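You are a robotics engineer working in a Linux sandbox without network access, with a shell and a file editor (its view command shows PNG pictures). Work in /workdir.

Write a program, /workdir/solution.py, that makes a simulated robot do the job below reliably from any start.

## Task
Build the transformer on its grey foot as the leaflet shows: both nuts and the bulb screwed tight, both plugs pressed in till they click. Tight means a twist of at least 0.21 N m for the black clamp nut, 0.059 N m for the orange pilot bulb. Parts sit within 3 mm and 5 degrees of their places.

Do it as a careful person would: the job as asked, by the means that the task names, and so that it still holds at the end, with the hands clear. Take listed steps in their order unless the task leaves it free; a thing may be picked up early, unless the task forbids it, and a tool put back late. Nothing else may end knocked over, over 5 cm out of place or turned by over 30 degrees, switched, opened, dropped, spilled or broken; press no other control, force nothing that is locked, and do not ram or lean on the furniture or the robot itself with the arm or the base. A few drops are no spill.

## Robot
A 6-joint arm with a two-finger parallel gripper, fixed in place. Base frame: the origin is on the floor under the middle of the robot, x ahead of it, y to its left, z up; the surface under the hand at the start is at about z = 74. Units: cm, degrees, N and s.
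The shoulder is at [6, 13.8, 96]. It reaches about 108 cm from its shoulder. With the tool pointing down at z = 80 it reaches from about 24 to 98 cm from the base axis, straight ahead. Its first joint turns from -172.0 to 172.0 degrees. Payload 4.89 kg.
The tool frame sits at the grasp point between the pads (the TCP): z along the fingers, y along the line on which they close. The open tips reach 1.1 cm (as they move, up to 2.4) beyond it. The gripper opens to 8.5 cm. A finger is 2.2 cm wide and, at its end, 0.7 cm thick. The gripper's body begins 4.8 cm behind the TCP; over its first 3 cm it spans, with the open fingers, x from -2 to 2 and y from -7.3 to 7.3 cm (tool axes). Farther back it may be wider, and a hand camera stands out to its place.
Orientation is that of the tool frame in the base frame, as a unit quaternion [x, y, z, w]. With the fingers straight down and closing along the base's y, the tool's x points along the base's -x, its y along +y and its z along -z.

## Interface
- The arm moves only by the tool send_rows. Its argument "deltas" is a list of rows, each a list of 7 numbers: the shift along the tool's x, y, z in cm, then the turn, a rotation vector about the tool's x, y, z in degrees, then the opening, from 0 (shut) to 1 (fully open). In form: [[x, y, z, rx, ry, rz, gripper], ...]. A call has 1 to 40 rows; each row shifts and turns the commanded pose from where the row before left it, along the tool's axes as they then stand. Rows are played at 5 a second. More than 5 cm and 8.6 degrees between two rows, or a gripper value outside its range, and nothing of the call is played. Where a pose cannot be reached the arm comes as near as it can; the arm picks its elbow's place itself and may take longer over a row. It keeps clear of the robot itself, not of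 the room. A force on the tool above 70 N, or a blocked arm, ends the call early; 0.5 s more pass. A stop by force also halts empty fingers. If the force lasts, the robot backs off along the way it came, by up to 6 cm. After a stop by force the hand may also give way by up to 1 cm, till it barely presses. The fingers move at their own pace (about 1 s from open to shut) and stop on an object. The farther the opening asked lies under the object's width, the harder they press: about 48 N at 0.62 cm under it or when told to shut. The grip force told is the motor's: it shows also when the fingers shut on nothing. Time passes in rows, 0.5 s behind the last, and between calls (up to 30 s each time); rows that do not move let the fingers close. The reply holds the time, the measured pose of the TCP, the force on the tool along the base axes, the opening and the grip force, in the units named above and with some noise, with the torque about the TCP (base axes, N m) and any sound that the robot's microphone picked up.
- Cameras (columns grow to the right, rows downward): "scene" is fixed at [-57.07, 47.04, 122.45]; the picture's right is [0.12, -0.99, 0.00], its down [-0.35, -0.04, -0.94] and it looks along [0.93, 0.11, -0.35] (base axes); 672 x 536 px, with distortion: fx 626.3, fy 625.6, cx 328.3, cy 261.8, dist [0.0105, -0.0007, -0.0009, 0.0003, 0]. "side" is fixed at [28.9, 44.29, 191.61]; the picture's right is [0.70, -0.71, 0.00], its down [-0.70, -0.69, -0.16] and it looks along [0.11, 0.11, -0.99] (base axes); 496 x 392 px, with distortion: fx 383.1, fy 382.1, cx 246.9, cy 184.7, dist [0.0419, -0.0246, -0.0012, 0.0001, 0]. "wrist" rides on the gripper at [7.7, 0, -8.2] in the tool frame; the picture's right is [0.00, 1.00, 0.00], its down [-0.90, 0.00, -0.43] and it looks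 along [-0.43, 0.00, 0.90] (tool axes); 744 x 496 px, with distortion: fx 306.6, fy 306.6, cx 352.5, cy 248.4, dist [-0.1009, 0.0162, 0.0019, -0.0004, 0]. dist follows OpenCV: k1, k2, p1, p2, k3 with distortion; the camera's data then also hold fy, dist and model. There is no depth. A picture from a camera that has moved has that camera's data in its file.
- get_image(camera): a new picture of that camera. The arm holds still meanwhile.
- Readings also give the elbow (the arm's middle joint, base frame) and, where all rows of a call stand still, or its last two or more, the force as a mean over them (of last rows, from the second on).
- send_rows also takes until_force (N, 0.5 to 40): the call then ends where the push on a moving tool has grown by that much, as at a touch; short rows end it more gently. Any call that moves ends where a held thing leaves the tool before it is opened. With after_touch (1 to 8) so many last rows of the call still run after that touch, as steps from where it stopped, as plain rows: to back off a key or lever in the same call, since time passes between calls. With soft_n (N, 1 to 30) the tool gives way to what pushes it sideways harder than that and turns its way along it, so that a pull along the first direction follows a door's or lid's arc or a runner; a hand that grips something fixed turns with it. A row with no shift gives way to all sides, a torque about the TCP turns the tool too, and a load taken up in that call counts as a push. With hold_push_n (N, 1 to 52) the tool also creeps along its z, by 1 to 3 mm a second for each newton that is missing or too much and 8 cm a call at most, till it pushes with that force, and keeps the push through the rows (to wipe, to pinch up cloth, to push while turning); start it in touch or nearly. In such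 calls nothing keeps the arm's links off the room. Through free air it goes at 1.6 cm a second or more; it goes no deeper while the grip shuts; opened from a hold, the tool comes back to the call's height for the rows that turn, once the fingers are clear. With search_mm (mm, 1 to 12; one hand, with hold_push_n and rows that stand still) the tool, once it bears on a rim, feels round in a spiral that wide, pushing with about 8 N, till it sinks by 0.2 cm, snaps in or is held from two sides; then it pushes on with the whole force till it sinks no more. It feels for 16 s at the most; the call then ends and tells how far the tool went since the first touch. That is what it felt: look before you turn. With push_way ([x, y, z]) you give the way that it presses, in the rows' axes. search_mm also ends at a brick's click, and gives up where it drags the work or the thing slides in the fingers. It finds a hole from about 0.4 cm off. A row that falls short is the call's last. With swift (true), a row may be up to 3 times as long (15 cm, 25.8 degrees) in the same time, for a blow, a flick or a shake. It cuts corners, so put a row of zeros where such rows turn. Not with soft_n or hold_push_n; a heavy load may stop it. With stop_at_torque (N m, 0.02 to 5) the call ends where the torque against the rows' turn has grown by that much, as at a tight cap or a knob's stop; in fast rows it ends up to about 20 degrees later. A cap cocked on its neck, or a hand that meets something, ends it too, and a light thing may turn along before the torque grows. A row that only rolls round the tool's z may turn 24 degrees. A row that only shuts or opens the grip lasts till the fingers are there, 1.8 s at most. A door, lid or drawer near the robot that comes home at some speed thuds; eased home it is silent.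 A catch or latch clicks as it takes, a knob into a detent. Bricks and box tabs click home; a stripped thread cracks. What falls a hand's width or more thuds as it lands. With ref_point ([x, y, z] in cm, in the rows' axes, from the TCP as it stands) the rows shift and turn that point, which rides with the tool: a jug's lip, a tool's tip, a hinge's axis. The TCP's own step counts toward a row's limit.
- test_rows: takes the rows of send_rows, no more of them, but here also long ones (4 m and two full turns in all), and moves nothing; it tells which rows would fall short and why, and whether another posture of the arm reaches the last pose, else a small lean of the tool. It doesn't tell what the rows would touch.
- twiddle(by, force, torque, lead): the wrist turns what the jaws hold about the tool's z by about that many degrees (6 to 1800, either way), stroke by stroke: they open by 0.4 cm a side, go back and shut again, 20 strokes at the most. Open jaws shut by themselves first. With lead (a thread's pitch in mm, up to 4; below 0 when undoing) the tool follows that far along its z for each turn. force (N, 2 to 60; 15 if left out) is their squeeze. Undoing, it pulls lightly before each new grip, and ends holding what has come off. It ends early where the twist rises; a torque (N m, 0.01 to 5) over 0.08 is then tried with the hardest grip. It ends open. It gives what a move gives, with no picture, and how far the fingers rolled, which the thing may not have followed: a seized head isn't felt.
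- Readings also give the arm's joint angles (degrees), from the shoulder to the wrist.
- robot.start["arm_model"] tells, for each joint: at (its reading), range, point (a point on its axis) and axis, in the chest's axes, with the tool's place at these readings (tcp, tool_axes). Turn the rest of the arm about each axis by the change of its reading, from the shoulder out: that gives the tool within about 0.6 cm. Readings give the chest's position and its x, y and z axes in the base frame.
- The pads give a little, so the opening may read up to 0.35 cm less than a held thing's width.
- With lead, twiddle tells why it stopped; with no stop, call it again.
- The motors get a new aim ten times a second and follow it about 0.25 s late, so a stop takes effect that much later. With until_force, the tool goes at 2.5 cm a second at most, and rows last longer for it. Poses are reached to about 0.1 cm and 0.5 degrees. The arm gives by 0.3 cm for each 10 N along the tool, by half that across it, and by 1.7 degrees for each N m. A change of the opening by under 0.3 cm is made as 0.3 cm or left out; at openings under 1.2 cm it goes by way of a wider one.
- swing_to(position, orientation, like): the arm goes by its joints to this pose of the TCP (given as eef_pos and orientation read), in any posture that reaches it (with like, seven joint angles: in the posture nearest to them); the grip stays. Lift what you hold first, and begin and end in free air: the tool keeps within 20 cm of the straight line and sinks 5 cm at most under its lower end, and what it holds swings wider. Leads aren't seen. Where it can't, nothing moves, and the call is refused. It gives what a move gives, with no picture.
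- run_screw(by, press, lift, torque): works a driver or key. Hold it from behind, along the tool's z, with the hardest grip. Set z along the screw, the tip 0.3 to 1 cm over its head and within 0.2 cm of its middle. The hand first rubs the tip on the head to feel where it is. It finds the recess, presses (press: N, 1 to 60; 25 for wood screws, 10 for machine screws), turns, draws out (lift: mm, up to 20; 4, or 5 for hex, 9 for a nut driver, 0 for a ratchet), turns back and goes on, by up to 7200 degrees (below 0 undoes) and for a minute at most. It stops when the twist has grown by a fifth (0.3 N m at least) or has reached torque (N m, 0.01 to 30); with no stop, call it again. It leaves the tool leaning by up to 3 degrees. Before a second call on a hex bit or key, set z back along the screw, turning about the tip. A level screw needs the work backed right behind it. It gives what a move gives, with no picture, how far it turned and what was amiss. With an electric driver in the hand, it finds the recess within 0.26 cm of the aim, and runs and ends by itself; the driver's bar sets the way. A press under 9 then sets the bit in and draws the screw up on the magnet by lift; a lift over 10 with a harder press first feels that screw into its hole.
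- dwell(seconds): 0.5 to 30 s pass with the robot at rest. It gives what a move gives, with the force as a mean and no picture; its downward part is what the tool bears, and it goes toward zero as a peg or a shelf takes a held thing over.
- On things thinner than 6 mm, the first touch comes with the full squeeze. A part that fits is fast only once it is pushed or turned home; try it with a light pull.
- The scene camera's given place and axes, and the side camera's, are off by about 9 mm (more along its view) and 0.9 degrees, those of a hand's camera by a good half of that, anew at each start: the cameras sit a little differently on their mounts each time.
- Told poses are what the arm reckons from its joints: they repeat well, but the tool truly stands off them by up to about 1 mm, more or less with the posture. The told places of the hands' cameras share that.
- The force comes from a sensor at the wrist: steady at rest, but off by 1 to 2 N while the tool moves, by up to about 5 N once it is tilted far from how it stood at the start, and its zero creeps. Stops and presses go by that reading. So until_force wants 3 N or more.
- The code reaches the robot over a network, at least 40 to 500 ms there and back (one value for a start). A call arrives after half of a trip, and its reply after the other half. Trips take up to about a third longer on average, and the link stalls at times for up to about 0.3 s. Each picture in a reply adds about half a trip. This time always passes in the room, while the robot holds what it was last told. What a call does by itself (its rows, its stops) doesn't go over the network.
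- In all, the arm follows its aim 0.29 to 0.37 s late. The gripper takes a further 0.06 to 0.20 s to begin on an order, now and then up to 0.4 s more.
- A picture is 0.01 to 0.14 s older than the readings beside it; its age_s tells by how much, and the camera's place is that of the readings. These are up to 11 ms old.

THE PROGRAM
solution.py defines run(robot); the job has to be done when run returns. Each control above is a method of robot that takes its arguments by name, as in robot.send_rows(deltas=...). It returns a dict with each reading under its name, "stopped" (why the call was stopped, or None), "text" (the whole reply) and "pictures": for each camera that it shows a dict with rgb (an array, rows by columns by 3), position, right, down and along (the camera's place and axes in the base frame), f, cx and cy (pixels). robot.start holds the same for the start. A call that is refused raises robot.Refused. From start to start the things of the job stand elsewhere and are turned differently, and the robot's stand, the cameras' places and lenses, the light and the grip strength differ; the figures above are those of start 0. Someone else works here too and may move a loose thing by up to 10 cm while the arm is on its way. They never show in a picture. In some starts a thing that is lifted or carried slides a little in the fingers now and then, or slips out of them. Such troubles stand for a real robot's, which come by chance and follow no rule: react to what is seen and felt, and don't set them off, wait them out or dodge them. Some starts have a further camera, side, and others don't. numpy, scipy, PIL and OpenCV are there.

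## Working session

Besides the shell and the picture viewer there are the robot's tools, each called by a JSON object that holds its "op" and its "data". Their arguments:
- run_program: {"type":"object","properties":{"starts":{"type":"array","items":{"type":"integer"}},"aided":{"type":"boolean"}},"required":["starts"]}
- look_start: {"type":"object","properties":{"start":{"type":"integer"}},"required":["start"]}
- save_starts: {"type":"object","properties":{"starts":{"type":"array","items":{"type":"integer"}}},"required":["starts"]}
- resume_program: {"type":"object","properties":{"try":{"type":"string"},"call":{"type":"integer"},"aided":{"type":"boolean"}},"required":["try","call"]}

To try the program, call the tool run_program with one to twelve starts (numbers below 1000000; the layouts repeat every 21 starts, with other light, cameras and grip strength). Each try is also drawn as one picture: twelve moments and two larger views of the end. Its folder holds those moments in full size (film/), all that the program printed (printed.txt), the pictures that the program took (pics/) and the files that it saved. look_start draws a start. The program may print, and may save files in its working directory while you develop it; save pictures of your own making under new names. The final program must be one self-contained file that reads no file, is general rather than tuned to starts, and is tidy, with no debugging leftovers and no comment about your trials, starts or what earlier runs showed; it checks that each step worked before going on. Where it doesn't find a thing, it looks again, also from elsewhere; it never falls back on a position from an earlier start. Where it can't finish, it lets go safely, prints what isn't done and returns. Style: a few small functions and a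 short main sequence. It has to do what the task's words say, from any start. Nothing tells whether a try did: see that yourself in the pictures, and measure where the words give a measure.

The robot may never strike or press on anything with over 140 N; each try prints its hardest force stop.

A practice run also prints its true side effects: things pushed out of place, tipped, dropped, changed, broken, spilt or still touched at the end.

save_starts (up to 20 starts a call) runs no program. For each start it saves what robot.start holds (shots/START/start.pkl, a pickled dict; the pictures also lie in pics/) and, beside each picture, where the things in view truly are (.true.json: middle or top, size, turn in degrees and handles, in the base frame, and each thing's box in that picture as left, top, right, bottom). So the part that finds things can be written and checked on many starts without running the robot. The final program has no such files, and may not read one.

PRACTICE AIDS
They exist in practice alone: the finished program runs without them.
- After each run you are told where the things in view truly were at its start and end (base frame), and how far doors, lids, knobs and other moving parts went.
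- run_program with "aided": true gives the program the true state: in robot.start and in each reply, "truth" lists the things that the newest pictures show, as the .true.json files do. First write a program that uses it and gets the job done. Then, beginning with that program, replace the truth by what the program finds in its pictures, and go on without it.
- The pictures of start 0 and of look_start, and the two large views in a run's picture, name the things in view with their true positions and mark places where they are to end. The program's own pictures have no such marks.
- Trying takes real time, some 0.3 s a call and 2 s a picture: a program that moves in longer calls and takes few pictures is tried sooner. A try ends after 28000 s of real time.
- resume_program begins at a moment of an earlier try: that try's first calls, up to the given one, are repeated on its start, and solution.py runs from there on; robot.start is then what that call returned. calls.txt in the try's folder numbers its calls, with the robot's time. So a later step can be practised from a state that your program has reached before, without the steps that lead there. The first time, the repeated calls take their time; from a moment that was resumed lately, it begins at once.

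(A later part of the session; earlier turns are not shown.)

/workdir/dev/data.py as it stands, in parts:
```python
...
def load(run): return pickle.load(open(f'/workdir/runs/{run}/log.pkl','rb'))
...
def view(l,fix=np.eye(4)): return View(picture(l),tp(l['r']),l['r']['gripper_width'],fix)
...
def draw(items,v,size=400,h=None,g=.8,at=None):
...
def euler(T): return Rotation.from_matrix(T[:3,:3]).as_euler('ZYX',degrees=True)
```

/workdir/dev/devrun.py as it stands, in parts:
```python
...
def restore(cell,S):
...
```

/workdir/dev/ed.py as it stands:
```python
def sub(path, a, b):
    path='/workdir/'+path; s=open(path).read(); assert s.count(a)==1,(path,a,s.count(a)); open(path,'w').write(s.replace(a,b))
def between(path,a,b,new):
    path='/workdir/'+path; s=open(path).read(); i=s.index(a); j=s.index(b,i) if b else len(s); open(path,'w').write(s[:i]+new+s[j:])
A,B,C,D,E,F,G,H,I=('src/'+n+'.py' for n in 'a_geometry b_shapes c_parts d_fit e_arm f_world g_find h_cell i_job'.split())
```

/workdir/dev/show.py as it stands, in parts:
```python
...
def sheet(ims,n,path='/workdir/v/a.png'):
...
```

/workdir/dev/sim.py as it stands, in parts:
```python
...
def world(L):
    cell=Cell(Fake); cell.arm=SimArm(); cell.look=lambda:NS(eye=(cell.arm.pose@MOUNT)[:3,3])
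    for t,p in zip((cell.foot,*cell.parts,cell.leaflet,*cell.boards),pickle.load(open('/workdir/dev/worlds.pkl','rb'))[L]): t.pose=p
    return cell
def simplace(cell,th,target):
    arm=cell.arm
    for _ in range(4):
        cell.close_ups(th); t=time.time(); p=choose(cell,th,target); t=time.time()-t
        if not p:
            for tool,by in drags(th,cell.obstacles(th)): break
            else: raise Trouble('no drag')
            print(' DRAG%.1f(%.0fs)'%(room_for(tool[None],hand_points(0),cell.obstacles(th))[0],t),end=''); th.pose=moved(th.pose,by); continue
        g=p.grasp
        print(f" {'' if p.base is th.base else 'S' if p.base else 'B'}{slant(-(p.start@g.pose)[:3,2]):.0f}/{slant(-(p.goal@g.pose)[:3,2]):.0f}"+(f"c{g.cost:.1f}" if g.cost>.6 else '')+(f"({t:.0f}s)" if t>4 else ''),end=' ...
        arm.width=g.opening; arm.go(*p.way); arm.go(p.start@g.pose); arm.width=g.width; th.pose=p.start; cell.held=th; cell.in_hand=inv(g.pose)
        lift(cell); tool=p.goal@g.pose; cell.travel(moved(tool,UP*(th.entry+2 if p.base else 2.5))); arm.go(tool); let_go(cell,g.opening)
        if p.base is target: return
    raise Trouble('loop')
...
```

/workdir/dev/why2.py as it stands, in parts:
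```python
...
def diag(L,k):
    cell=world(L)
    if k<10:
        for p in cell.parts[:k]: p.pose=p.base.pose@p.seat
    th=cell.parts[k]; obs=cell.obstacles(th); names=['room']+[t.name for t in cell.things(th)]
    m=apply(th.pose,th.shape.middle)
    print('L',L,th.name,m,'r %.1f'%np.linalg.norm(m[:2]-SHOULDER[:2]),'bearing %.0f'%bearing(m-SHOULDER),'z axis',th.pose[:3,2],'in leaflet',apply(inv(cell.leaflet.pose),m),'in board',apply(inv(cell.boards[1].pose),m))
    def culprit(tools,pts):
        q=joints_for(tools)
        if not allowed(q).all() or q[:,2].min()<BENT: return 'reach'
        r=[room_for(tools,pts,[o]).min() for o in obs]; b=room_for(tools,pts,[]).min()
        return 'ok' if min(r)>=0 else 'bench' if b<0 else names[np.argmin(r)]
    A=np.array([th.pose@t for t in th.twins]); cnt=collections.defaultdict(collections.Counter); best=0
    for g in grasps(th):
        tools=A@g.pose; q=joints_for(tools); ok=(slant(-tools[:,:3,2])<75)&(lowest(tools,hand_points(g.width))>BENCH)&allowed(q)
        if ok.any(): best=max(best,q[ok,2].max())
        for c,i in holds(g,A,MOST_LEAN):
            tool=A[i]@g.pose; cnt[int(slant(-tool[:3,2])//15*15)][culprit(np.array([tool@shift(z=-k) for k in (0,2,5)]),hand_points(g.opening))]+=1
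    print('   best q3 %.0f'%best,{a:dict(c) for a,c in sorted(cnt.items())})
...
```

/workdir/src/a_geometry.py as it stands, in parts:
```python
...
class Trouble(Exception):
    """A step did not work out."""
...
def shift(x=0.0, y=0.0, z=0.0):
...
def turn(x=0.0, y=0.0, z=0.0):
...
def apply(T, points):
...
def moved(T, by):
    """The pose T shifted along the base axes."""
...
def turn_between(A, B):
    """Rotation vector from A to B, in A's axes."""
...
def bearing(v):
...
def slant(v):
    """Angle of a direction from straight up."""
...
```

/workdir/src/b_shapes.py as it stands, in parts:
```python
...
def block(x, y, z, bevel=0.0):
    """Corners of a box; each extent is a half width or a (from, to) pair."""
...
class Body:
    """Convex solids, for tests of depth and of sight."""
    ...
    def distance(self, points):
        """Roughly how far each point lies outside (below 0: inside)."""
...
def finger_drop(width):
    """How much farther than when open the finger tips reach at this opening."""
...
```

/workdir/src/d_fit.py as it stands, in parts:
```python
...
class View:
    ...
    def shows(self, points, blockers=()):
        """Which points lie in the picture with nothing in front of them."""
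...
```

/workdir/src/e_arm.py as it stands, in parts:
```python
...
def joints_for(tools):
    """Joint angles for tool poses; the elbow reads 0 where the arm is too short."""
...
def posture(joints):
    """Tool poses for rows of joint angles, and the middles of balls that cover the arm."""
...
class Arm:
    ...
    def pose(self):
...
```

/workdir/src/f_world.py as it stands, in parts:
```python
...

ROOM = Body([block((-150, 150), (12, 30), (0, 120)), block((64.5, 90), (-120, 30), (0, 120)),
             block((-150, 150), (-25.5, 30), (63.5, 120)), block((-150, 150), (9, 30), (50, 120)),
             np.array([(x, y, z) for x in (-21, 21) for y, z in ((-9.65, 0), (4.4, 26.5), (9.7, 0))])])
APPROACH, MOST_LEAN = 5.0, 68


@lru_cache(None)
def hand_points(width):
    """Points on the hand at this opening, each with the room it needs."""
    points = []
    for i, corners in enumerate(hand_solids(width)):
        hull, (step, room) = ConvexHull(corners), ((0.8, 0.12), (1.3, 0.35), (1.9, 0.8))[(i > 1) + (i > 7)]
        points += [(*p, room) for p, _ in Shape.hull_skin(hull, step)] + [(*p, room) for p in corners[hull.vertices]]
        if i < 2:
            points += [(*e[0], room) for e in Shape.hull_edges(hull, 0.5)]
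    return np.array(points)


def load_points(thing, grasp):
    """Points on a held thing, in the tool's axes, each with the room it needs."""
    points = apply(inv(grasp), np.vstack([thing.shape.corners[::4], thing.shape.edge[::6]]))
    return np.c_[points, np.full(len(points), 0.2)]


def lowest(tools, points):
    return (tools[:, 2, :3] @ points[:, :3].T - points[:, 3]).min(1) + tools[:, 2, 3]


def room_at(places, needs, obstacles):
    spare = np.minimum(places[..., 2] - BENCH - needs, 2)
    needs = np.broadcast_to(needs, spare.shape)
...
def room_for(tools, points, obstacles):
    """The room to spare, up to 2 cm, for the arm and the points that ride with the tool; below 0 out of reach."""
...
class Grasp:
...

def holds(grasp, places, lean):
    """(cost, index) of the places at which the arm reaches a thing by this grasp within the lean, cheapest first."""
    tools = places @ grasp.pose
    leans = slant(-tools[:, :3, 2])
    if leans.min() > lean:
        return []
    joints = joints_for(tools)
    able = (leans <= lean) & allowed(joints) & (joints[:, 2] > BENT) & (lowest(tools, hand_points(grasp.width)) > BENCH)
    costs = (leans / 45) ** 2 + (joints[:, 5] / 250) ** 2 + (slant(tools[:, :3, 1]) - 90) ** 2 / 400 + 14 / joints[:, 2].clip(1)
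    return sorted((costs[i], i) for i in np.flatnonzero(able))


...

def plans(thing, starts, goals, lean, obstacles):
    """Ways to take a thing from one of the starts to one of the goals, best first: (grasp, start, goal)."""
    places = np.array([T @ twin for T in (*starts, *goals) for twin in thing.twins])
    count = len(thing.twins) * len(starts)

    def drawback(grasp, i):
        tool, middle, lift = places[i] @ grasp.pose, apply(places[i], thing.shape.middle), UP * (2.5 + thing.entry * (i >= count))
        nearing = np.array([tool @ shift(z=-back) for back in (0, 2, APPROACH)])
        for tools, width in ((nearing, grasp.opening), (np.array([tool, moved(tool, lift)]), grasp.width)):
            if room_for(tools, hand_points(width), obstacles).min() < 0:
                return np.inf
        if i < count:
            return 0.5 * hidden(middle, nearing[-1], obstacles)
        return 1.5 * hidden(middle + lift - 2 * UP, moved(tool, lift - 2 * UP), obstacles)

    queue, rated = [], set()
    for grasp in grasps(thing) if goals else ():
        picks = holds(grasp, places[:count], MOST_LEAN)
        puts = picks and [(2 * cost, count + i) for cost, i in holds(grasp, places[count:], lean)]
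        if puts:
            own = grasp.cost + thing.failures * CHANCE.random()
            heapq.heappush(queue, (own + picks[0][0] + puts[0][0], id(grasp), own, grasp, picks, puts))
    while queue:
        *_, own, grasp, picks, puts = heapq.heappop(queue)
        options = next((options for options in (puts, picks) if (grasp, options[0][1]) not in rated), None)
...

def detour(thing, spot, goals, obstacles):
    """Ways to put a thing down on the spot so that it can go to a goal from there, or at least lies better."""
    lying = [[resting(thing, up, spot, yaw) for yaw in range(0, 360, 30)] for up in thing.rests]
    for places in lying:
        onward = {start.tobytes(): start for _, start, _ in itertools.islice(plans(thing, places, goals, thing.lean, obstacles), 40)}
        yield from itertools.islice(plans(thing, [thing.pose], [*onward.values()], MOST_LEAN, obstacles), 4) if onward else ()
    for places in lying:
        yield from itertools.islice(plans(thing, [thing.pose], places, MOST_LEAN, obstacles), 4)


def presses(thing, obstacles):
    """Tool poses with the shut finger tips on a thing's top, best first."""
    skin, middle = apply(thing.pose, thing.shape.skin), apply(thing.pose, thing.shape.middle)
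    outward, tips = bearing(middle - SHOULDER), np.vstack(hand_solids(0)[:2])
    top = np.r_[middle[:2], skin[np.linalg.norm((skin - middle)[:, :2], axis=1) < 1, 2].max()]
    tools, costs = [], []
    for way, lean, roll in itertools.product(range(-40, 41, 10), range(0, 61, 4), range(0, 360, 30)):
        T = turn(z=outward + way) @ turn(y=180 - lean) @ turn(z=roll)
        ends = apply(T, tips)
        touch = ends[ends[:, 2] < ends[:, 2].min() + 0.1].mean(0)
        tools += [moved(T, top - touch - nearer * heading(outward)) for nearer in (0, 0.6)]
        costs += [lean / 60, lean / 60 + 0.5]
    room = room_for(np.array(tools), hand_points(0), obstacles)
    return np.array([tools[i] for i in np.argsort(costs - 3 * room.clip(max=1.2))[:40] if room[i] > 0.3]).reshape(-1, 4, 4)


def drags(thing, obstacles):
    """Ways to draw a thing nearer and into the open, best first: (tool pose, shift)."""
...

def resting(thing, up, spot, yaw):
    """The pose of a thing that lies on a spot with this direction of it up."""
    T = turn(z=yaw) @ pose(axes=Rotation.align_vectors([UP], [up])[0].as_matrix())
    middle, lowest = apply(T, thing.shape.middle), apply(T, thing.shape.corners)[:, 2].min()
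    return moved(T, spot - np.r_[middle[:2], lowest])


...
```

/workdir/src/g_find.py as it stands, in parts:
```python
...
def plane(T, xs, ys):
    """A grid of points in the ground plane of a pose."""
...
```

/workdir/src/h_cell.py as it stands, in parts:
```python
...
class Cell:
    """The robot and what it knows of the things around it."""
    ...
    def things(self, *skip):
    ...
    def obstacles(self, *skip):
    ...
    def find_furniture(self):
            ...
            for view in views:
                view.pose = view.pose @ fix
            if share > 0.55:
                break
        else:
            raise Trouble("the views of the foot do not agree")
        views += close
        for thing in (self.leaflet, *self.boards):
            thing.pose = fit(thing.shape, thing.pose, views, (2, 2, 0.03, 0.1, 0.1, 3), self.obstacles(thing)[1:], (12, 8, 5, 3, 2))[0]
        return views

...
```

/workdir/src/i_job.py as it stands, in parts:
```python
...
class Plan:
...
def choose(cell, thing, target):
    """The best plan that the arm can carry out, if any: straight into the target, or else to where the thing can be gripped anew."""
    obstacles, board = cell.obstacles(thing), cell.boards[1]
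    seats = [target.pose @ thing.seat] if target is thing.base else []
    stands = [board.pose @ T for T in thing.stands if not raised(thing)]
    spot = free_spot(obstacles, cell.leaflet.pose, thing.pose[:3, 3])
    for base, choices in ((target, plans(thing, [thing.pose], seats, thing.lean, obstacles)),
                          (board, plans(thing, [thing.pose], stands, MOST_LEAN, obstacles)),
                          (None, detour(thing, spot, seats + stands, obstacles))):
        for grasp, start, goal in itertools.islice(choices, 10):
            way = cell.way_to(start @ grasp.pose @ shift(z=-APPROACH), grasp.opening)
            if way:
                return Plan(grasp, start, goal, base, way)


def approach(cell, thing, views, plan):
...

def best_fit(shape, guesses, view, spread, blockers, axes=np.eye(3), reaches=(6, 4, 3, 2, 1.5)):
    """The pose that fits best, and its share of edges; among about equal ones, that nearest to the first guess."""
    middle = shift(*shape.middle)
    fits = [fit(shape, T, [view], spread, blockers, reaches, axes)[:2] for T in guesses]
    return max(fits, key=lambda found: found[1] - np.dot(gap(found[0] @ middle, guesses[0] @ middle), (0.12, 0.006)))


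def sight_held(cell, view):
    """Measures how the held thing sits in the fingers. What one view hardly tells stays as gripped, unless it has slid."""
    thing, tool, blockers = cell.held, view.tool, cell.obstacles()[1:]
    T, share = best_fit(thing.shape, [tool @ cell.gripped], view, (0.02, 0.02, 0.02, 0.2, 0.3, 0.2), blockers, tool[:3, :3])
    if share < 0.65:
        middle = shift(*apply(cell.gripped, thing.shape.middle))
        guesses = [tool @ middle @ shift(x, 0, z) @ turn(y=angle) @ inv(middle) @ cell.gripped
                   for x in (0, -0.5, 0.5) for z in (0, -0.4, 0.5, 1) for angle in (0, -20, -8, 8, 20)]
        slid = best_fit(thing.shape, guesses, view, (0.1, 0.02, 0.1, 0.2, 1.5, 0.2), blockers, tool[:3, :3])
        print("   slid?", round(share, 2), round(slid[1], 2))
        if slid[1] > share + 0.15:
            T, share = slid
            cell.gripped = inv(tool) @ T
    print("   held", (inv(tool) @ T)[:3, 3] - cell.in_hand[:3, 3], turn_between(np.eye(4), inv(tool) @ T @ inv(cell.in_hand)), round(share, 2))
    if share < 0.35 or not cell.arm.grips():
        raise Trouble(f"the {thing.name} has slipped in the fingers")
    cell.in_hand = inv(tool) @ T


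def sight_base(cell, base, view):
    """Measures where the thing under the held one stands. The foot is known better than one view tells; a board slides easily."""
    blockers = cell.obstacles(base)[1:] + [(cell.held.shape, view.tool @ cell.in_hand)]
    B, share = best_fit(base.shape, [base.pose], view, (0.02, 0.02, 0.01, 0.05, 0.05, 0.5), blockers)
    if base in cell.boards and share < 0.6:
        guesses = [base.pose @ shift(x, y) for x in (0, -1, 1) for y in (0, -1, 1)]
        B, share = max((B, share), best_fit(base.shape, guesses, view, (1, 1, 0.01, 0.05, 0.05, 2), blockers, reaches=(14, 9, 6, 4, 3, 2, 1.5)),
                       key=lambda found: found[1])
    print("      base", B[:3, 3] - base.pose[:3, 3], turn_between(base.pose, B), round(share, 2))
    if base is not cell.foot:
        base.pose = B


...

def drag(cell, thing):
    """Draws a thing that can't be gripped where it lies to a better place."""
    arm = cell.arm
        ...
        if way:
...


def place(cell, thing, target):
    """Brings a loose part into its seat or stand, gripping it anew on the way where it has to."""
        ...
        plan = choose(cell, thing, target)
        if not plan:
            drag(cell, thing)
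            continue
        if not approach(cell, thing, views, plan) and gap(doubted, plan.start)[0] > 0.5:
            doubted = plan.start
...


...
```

```bash
cd /workdir/dev && cp ../src/f_world.py old_f_world_drag.py.txt && python - <<'EOF'
from ed import *
between(F,'def presses(','def resting(','')
between(I,'def drag(','def place(','')
sub(I,'''        if not plan:
            drag(cell, thing)
            continue
''','')
sub(I,'''                return Plan(grasp, start, goal, base, way)
''','''                return Plan(grasp, start, goal, base, way)
    raise Trouble(f"there is no way to take the {thing.name}")
''')
sub(I,'can carry out, if any: straight','can carry out: straight')
sub(I,'''                          (None, detour(thing, spot, seats + stands, obstacles))):''','''                          (None, detours(thing, spot, seats + stands, obstacles)), (None, fetches(thing, spot, obstacles))):''')
between(F,'@lru_cache(None)\ndef grasps(','def holds(','''@lru_cache(None)
def grasps(thing, scant):
    """Ways to hold a thing: from any side of a grip, deep or shallow, the fingers opened wide or barely.

    The scant ones are many more and take it by as little as an edge.
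    """
    bites = [(1.1, 0, 0), (0.7, 0, 0.1), (0.4, 0, 0.5), (0, 0, 1.5), (-0.3, 0, 3)]
    bites += [(bite, side * (1.1 - bite), cost) for bite, cost in ((0.55, 0.7), (0.35, 1.4)) for side in (1, -1)]
    if scant:
        bites = [(bite, aside, 0) for bite in (0.8, 0.4, 0, -0.3, -0.6) for aside in (-1, -0.5, 0, 0.5, 1)]
    pad = np.array(list(itertools.product(np.linspace(-1, 1, 7), (0,), np.linspace(-2.1, -0.1, 7))))
    found = []
    for (rank, (point, closing, width)), angle, side in itertools.product(enumerate(thing.grips), np.arange(0, 360, 7.5 / (1 + scant)), (1, -1)):
        along = X if closing[2] else UP
        grip = pose(point, np.c_[np.cross(side * closing, along), side * closing, along]) @ turn(y=angle)
        for (bite, aside, cost), (spare, risk) in itertools.product(bites, ((1.6, 0), (0.7, 1))[scant:]):
            tool, points = grip @ shift(aside, 0, bite - 1.1 - 0.94 * finger_drop(width)), hand_points(width + spare)
            touch = min(np.sum(thing.shape.distance(apply(grip, pad + (aside, y, bite))) < 0) for y in (width / 2 - 0.2, 0.2 - width / 2))
            if touch >= 3 and (thing.shape.distance(apply(tool, points[:, :3])) > points[:, 3]).all():
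                found.append(Grasp(tool, width, width + spare, cost + risk + abs(point[0]) / 10 + rank / 10 + scant * 12 / touch))
    return found


''')
sub(F,'def plans(thing, starts, goals, lean, obstacles):','def plans(thing, starts, goals, lean, obstacles, scant=False):')
sub(F,'for grasp in grasps(thing) if','for grasp in grasps(thing, scant) if')
between(F,'def detour(','def resting(','''def detours(thing, spot, goals, obstacles):
    """Ways to put a thing down on the spot so that it can go to a goal from there."""
    for up in thing.rests:
        places = [resting(thing, up, spot, yaw) for yaw in range(0, 360, 30)]
        onward = {start.tobytes(): start for _, start, _ in itertools.islice(plans(thing, places, goals, thing.lean, obstacles), 40)}
        yield from itertools.islice(plans(thing, [thing.pose], [*onward.values()], MOST_LEAN, obstacles), 4)


def fetches(thing, spot, obstacles):
    """Ways to bring a thing to the spot at all, lying as it best can."""
    for scant, up in itertools.product((False, True), thing.rests):
        places = [resting(thing, up, spot, yaw) for yaw in range(0, 360, 30)]
        yield from itertools.islice(plans(thing, [thing.pose], places, MOST_LEAN, obstacles, scant), 4)


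''')
sub('dev/sim.py','''        if not p:
            for tool,by in drags(th,cell.obstacles(th)): break
            else: raise Trouble('no drag')
            print(' DRAG%.1f(%.0fs)'%(room_for(tool[None],hand_points(0),cell.obstacles(th))[0],t),end=''); th.pose=moved(th.pose,by); continue
''','')
sub('dev/sim.py','''+(f"({t:.0f}s)" if t>4 else '')''','''+(f"({t:.0f}s)" if t>4 else '')+(f"q{q:.0f}" if (q:=joints_for(p.start@g.pose)[2])<20 else '')''')
from data import *
W=pickle.load(open('worlds.pkl','rb')); W[2][8][:3,3]=(109.2,25.4,74.85); pickle.dump(W,open('worlds.pkl','wb'))
for th in Cell(Fake).parts[:-1]: print(th.name,len(grasps(th,False)),end='; ')
EOF
sed -i 's/grasps(th)/grasps(th,False)/' why2.py; (OMP_NUM_THREADS=1 python sim.py 2 17 16 > /tmp/s1 &  OMP_NUM_THREADS=1 python sim.py 3 11 18 0 > /tmp/s2; wait); cat /tmp/s1 /tmp/s2
```

```text
core 3466; blue coil 3834; red coil 3834; yoke 1728; saddle 3408; bar 1232; nut 3392; nut 3392; plug 3456; holder 3456; L2 |park B2/0c1.0(22s) S60/30c0.7 |core 0/0 |blue 1/0 |red  9/0 |yoke 0/0 |sadd 6/0 |bar 18/0 |nut 0/0 |nut !! there is no way to take the nut |plug 45/45c3.0 |hold 27/45c3.0 |bulb 15/15
L17 |park S36/52c1.5(15s) |core B37/52c1.1 0/0 |blue B7/8(7s) 0/0 |red  0/0 |yoke 7/0 |sadd 2/0 |bar 3/0 |nut 29/37c3.1q15 |nut B53/52c3.1(4s)q16 0/0 |plug 45/45c1.5 |hold B1/0(7s) 45/45c1.5 |bulb 0/0
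L16 |park S51/38c1.4 |core 0/0 |blue 0/0 |red  B38/38q20 0/0 |yoke 1/0 |sadd 2/0 |bar 1/0 |nut 38/38c0.8 |nut 12/7 |plug 53/38c1.5 |hold B15/0(4s) 45/45c1.5 |bulb 8/8
L3 |park S46/45c2.5(15s) |core 0/0 |blue 0/0 |red  0/0 |yoke 0/0 |sadd 19/0c1.5 |bar 2/0 |nut 1/0 |nut 7/8 |plug 51/45c1.5 |hold B32/34c2.7(10s)q14 60/30c1.5 |bulb 7/8
L11 |park !! there is no way to take the bulb |core 0/0 |blue 8/7 |red  0/0 |yoke 1/0 |sadd 21/0c1.5 |bar 5/0 |nut 3/0 |nut 1/0 |plug 61/30c1.5 |hold 45/45c1.5 |bulb !! there is no way to take the bulb
L18 |park S52/38c1.4(12s) |core 0/0 |blue B23/23(4s) 0/0 |red  8/0 |yoke 22/0c1.5 |sadd 3/0 |bar 0/0 |nut 1/0 |nut 1/0 |plug 53/37c3.0 |hold B1/0c3.0(7s) 45/45c1.5 |bulb 0/0
L0 |park S53/37c1.4(11s) |core 0/0 |blue 0/0 |red  6/7 |yoke 2/0 |sadd B16/15c1.5 0/0 |bar 3/0 |nut 1/0 |nut 0/0 |plug 46/45c1.5 |hold B1/0(6s) 45/45c1.5 |bulb 0/0
```

```bash
cd /workdir/dev && cat > t.py <<'EOF'
from sim import *
L,k=2,7; cell=world(L)
for p in cell.parts[:k]: p.pose=p.base.pose@p.seat; p.built=True
th=cell.parts[k]; obs=cell.obstacles(th); names=['room']+[t.name for t in cell.things(th)]
print(apply(inv(cell.leaflet.pose),th.pose[:3,3]),euler(cell.leaflet.pose),apply(cell.leaflet.pose,cell.leaflet.shape.middle))
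R=[]; A=np.array([th.pose@t for t in th.twins])
for g in grasps(th,True):
    for c,i in holds(g,A,80):
        tool=A[i]@g.pose; tools=np.array([tool@shift(z=-k) for k in (0,2,5)]); q=joints_for(tools); b=posture(q)[1]; P=hand_points(g.opening); h=np.array([apply(T,P[:,:3]) for T in tools])
        R.append((room_for(tools,P,obs).min(),'%.1f lean %.0f way %.0f %s arm %s hand %s'%(g.cost,slant(-tool[:3,2]),bearing(tool[:3,2])-bearing(th.pose[:3,3]-SHOULDER),q[0].round(),{n:room_at(b,BALLS,[o]).round(1) for n,o in zip(names,obs) if room_at(b,BALLS,[o]).min()<.5},{n:room_at(h,P[:,3],[o]).round(1) for n,o in zip(names,obs) if room_at(h,P[:,3],[o]).min()<0})))
print(len(R)); print('\n'.join(t for r,t in sorted(set(R),reverse=True)[:14]))
EOF
OMP_NUM_THREADS=1 python t.py; grep -o '"name": "transformer leaflet".\{0,160\}' ../shots/2/pics/*.true.json | head -1
```

```text
[27.04  0.44  0.85] [-44.76  -0.     0.  ] [87.98 42.41 87.25]
214
5.1 lean 60 way 33 [ -3.  95.  11. 154.  49. 148.] arm {'holder': array([-0.3,  1. ,  2. ]), 'bulb': array([0.4, 1.7, 2. ]), 'board': array([0.5, 1.6, 2. ])} hand {'room': array([-0.1,  0.5,  1.4])}
4.0 lean 45 way 18 [  1.  85.  23. 148.  69. -23.] arm {} hand {'room': array([-1.4, -1.1, -0.4])}
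4.0 lean 41 way 18 [  2.  87.  17. 140.  71. -24.] arm {} hand {'room': array([-1.5, -1. , -0.4])}
3.0 lean 48 way 18 [  1.  86.  24. 154.  68. -22.] arm {} hand {'room': array([-1.6, -1.1, -0.4]), 'board': array([-0.7,  0.6,  2. ])}
3.0 lean 45 way 18 [  1.  86.  21. 147.  69. -23.] arm {} hand {'room': array([-1.6, -1.1, -0.4])}
5.0 lean 45 way 18 [  2.  87.  18. 145.  69. -23.] arm {} hand {'room': array([-1.6, -1.1, -0.4])}
3.0 lean 48 way 18 [  1.  86.  23. 153.  68. -22.] arm {} hand {'room': array([-1.7, -1.1, -0.5]), 'board': array([-0.3,  1. ,  2. ])}
4.0 lean 45 way 18 [  1.  85.  23. 148.  69. 157.] arm {} hand {'room': array([-1.7, -1.1, -0.3])}
3.0 lean 52 way 18 [  1.  86.  25. 159.  66. 159.] arm {} hand {'room': array([-1.7, -1.1, -0.4])}
5.0 lean 45 way 18 [  2.  87.  18. 145.  69. 157.] arm {} hand {'room': array([-1.7, -1.2, -0.4])}
3.0 lean 41 way 18 [  2.  88.  15. 140.  71. 156.] arm {} hand {'room': array([-1.7, -1.2, -0.5])}
3.4 lean 56 way 18 [  0.  87.  25. 164.  64. 161.] arm {} hand {'room': array([-1.7, -1. , -0.3])}
3.0 lean 45 way 18 [  2.  87.  18. 146.  69. 157.] arm {} hand {'room': array([-1.7, -1.2, -0.5])}
3.0 lean 48 way 18 [  1.  86.  24. 154.  68. 158.] arm {} hand {'room': array([-1.7, -1.2, -0.3])}
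```

```bash
cd /workdir/dev && python - <<'EOF'
from ed import *
between(F,'    bites = [(1.1, 0, 0)','    return found','''    bites = [(1.1, 0, 0), (0.7, 0, 0.1), (0.4, 0, 0.5), (0, 0, 1.5), (-0.3, 0, 3)]
    bites += [(bite, side * (1.1 - bite), cost) for bite, cost in ((0.55, 0.7), (0.35, 1.4)) for side in (1, -1)]
    angles, twists, spares = np.arange(0, 360, 7.5), (0,), ((1.6, 0), (0.7, 1))
    if scant:
        bites = [(bite, aside, 0) for bite in (0.6, 0, -0.3, -0.6) for aside in (-1, -0.5, 0, 0.5, 1)]
        angles, twists, spares = np.arange(0, 360, 3.75), (0, -7.5, 7.5), ((0.6, 0),)
    pad, found = np.array(list(itertools.product(np.linspace(-1, 1, 7), (0,), np.linspace(-2.1, -0.1, 7)))), []
    for (rank, (point, closing, width)), twist, angle, side in itertools.product(enumerate(thing.grips), twists, angles, (1, -1)):
        along = X if closing[2] else UP
        grip = pose(point) @ turn(z=twist) @ pose(axes=np.c_[np.cross(side * closing, along), side * closing, along]) @ turn(y=angle)
        for (bite, aside, cost), (spare, risk) in itertools.product(bites, spares):
            tool, points = grip @ shift(aside, 0, bite - 1.1 - 0.94 * finger_drop(width)), hand_points(width + spare)
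            touch = min(np.sum(thing.shape.distance(apply(grip, pad + (aside, y, bite))) < 0) for y in (width / 2 - 0.2, 0.2 - width / 2))
            if touch >= 3 and (thing.shape.distance(apply(tool, points[:, :3])) > points[:, 3]).all():
                found.append(Grasp(tool, width, width + spare, cost + risk + (abs(point[0]) + rank + abs(twist)) / 10 + scant * 12 / touch))
''')
EOF
time OMP_NUM_THREADS=1 python t.py | cut -c1-200 | head -10
```

```text
[27.04  0.44  0.85] [-44.76  -0.     0.  ] [87.98 42.41 87.25]
642
4.1 lean 60 way 33 [ -3.  95.  11. 154.  49. 148.] arm {'holder': array([-0.3,  1. ,  2. ]), 'bulb': array([0.4, 1.7, 2. ]), 'board': array([0.5, 1.6, 2. ])} hand {'room': array([-0.1,  0.6,  1.4])}
3.8 lean 45 way 25 [  0.  88.  16. 141.  64. -31.] arm {} hand {'room': array([-0.8, -0.3,  0.5])}
2.5 lean 48 way 25 [ -0.  88.  19. 148.  62. -29.] arm {} hand {'room': array([-0.8, -0.3,  0.4]), 'board': array([-0.7,  0.6,  2. ])}
2.9 lean 45 way 25 [  0.  89.  14. 140.  64. -31.] arm {} hand {'room': array([-0.8, -0.3,  0.3])}
2.8 lean 45 way 25 [  0.  89.  14. 140.  64. -31.] arm {} hand {'room': array([-0.8, -0.3,  0.3])}
4.8 lean 48 way 25 [ -1.  87.  21. 148.  61. -30.] arm {} hand {'room': array([-0.8, -0.3,  0.4]), 'board': array([-0.5,  0.8,  2. ])}
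2.9 lean 48 way 25 [ -0.  88.  19. 148.  62. -29.] arm {} hand {'room': array([-0.8, -0.3,  0.3]), 'board': array([-0.7,  0.6,  2. ])}
3.2 lean 48 way 25 [ -0.  89.  16. 146.  62. -29.] arm {} hand {'room': array([-0.8, -0.3,  0.3]), 'board': array([-0.3,  1. ,  2. ])}
real	0m10.129s
user	0m9.928s
sys	0m0.100s
```

```bash
cd /workdir/dev && cat >> t.py <<'EOF'
n=0
for g in grasps(th,True):
    for c,i in holds(g,A,80):
        tool=A[i]@g.pose; P=hand_points(g.opening); h=apply(inv(cell.leaflet.pose)@tool,P[:,:3]); d=ROOM.distance(h)-P[:,3]
        if -.85<d.min() and n<4: n+=1; k=np.argsort(d)[:3]; print(P[k].round(1).tolist(),h[k].round(1).tolist(),d[k])
EOF
OMP_NUM_THREADS=1 python t.py | tail -4; python - <<'EOF'
from data import *
print(load('020_start0')['truth'].get('transformer leaflet'), load('008_start2')['truth'].get('transformer leaflet'))
EOF
```

```text
[[-1.1, 5.9, -5.5, 0.4], [1.2, 6.2, -6.0, 0.4], [-1.4, 5.8, -6.0, 0.4]] [[20.6, -4.3, 7.0], [20.2, -6.2, 5.6], [20.7, -4.5, 7.6]] [-0.79 -0.74 -0.68]
[[-1.1, 5.9, -5.5, 0.4], [-1.4, 5.8, -6.0, 0.4], [0.5, 5.6, -4.7, 0.4]] [[20.5, -4.5, 7.2], [20.6, -4.7, 7.8], [20.8, -5.0, 5.6]] [-0.82 -0.71 -0.55]
[[-1.1, 5.9, -5.5, 0.4], [1.2, 6.2, -6.0, 0.4], [-1.4, 5.8, -6.0, 0.4]] [[20.6, -4.3, 7.0], [20.2, -6.2, 5.6], [20.7, -4.5, 7.6]] [-0.79 -0.74 -0.68]
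[[-1.1, 5.9, -5.5, 0.4], [-1.4, 5.8, -6.0, 0.4], [0.5, 5.6, -4.7, 0.4]] [[20.5, -4.5, 7.2], [20.6, -4.7, 7.8], [20.8, -5.0, 5.6]] [-0.82 -0.71 -0.55]
None [{'name': 'transformer leaflet', 'centre': [89.1, 42.5, 87.3], 'size': [42.0, 19.3, 26.5], 'yaw': -45.0, 'tilt': 0, 'foot_top_z': [74.0, 100.5]}]
```

```bash
cd /workdir/dev && cat > t.py <<'EOF'
from data import *
from devrun import restore
from i_job import *
import json,glob
def truth(L):
    for f in glob.glob(f'/workdir/shots/{L}/pics/*.true.json'):
        d=json.load(open(f))
        for t in (d if isinstance(d,list) else d['things']):
            if 'leaflet' in t['name']: return t
ims=[]
for run in ('021_start2','021_start3','021_start0','020_start1'):
    D=load(run); S=D['states']; cell=Cell(Fake); restore(cell,S[min(S)]); th=cell.leaflet
    vs=[view(l,cell.fix) for l in D['log'] if l['cam']=='wrist' and l['n']<=min(S)]; t=truth(int(run.split('start')[1])) or dict(centre=[89.1,42.5,87.3],yaw=-45)
    Tt=pose((*t['centre'][:2],74))@turn(z=t['yaw']); bl=cell.obstacles()[1:]
    f=lambda T,sh:f'{(inv(Tt)@T)[:2,3]} {turn_between(Tt,T)[2]:.1f} {sh:.2f}'
    print(run,len(vs),f(th.pose,0),'| all',f(*fit(th.shape,th.pose,vs,(2,2,.03,.1,.1,3),bl,(12,8,5,3,2))[:2]),'| from truth',f(*fit(th.shape,Tt,vs,(2,2,.03,.1,.1,3),bl,(5,3,2))[:2]),'| first8',f(*fit(th.shape,Tt,vs[:8],(2,2,.03,.1,.1,3),bl,(5,3,2))[:2]))
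    if run=='021_start2': ims=[draw([(th.shape,Tt),(th.shape,th.pose)],v,400,412,at=np.array([412,268])) for v in vs if v.shows(apply(Tt,th.shape.edge)).mean()>.1][:6]
sheet(ims,3)
EOF
OMP_NUM_THREADS=1 python t.py
```

```text
021_start2 17 [-0.74  1.57] 0.2 0.00 | all [-0.33  1.1 ] 1.5 0.37 | from truth [0.13 0.24] -0.3 0.47 | first8 [0.18 0.24] -0.4 0.64
021_start3 17 [-64.94  -7.4 ] 45.0 0.00 | all [-64.85  -7.45] 45.0 0.79 | from truth [-0.06  0.14] 0.2 0.07 | first8 [0.36 0.45] -0.3 0.06
021_start0 17 [-40.83   0.66] 0.3 0.00 | all [-40.88   0.35] 0.5 0.86 | from truth [0.14 0.09] 0.2 0.34 | first8 [0.1  0.19] 0.5 0.37
020_start1 17 [-0.08  0.12] -0.1 0.00 | all [-0.1   0.02] -0.0 0.82 | from truth [-0.1   0.07] -0.0 0.78 | first8 [-0.1   0.15] -0.1 0.72
```

View /workdir/v/a.png

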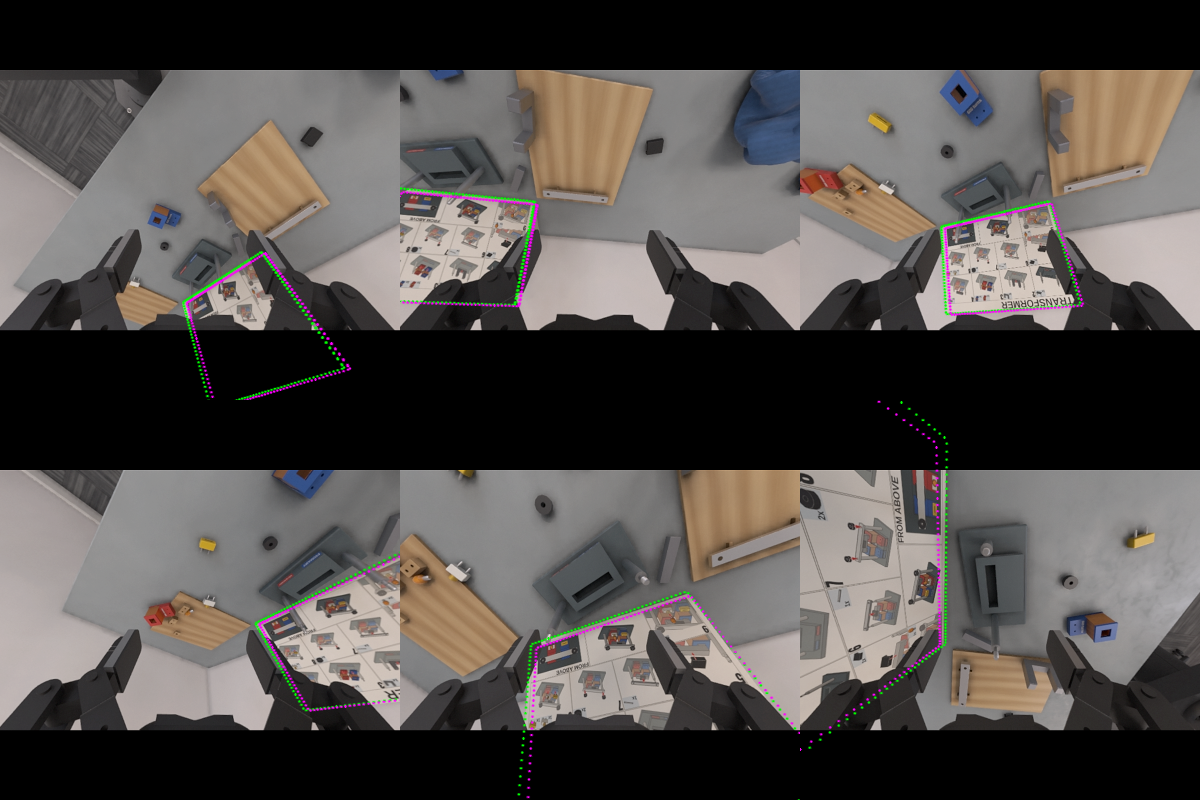

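```bash
cd /workdir/dev && python - <<'EOF'
from ed import *
between(I,'def best_fit(','def sight_held','')
open('/workdir/'+D,'a').write('''

def best_fit(shape, guesses, views, spread, blockers, axes=np.eye(3), reaches=(6, 4, 3, 2, 1.5)):
    """The pose that fits best, and its share of edges; among about equal ones, that nearest to the first guess."""
    middle = shift(*shape.middle)
    fits = [fit(shape, T, views, spread, blockers, reaches, axes)[:2] for T in guesses]
    return max(fits, key=lambda found: found[1] - np.dot(gap(found[0] @ middle, guesses[0] @ middle), (0.25, 0.012)) / shape.radius)


def around(T, step):
    """A pose and its eight neighbours in the ground plane."""
    return [T @ shift(x, y) for x in (0, -step, step) for y in (0, -step, step)]
''')
s=open('/workdir/'+I).read()
s=s.replace('[tool @ cell.gripped], view,','[tool @ cell.gripped], [view],').replace('guesses, view,','guesses, [view],').replace('[base.pose], view,','[base.pose], [view],')
open('/workdir/'+I,'w').write(s)
between(I,'        guesses = [base.pose @ shift','    print("      base"','''        wide = best_fit(base.shape, around(base.pose, 1), [view], (1, 1, 0.01, 0.05, 0.05, 2), blockers, reaches=(14, 9, 6, 4, 3, 2, 1.5))
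        B, share = max((B, share), wide, key=lambda found: found[1])
''')
sub(H,'''            thing.pose = fit(thing.shape, thing.pose, views, (2, 2, 0.03, 0.1, 0.1, 3), self.obstacles(thing)[1:], (12, 8, 5, 3, 2))[0]
''','''            thing.pose = best_fit(thing.shape, around(thing.pose, 1.5), views, (2, 2, 0.03, 0.1, 0.1, 3),
                                  self.obstacles(thing)[1:], reaches=(8, 5, 3, 2))[0]
''')
between(F,'ROOM = Body(','APPROACH, MOST','''WALLS = [block((-150, 150), (12, 30), (0, 120)), block((64.5, 90), (-120, 30), (0, 120)),
         block((-150, 150), (-25.5, 30), (63.5, 120)), block((-150, 150), (9, 30), (50, 120))]
PROP = np.array([(x, y, z) for x in (-21, 21) for y, z in ((-9.65, 0), (4.4, 26.5), (9.7, 0))])
ROOM = Body([*WALLS, PROP])                             # walls, cupboard and leaflet, in the leaflet's axes
TIGHT_ROOM = Body([*WALLS, PROP * (0.91, 1, 1)])        # the same where the leaflet's edge may be brushed
''')
between(F,'def fetches(','def resting(','''def fetches(thing, spot, obstacles):
    """Ways to bring a thing to the spot at all, lying as it best can."""
    for (scant, room), up in itertools.product(((False, ROOM), (True, ROOM), (True, TIGHT_ROOM)), thing.rests):
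        places = [resting(thing, up, spot, yaw) for yaw in range(0, 360, 30)]
        yield from itertools.islice(plans(thing, [thing.pose], places, MOST_LEAN, [(room, obstacles[0][1]), *obstacles[1:]], scant), 4)


''')
from data import *
W=pickle.load(open('worlds.pkl','rb')); W[2][12]=pose((89.1,42.5,74))@turn(z=-45); pickle.dump(W,open('worlds.pkl','wb'))
EOF
cat > t.py <<'EOF'
from data import *
from devrun import restore
from i_job import *
D=load('021_start2'); S=D['states']; cell=Cell(Fake); restore(cell,S[min(S)]); th=cell.leaflet
vs=[view(l,cell.fix) for l in D['log'] if l['cam']=='wrist' and l['n']<=min(S)]
t=time.time(); T,sh=best_fit(th.shape,around(th.pose,1.5),vs[1:9],(2,2,.03,.1,.1,3),cell.obstacles()[1:],reaches=(8,5,3,2)); print(T[:3,3],euler(T),sh,time.time()-t)
EOF
OMP_NUM_THREADS=1 python t.py; OMP_NUM_THREADS=1 python sim.py 2
```

```text
[89.38 42.57 74.1 ] [-45.48   0.07  -0.18] 0.6560491622285337 0.560936450958252
L2 |park B2/0c1.0(22s) S60/30c0.7 |core 0/0 |blue 1/0 |red  9/0 |yoke 0/0 |sadd 6/0 |bar 18/0 |nut 0/0 |nut !! there is no way to take the nut |plug 45/45c3.0 |hold 27/45c3.0 |bulb 15/15
```

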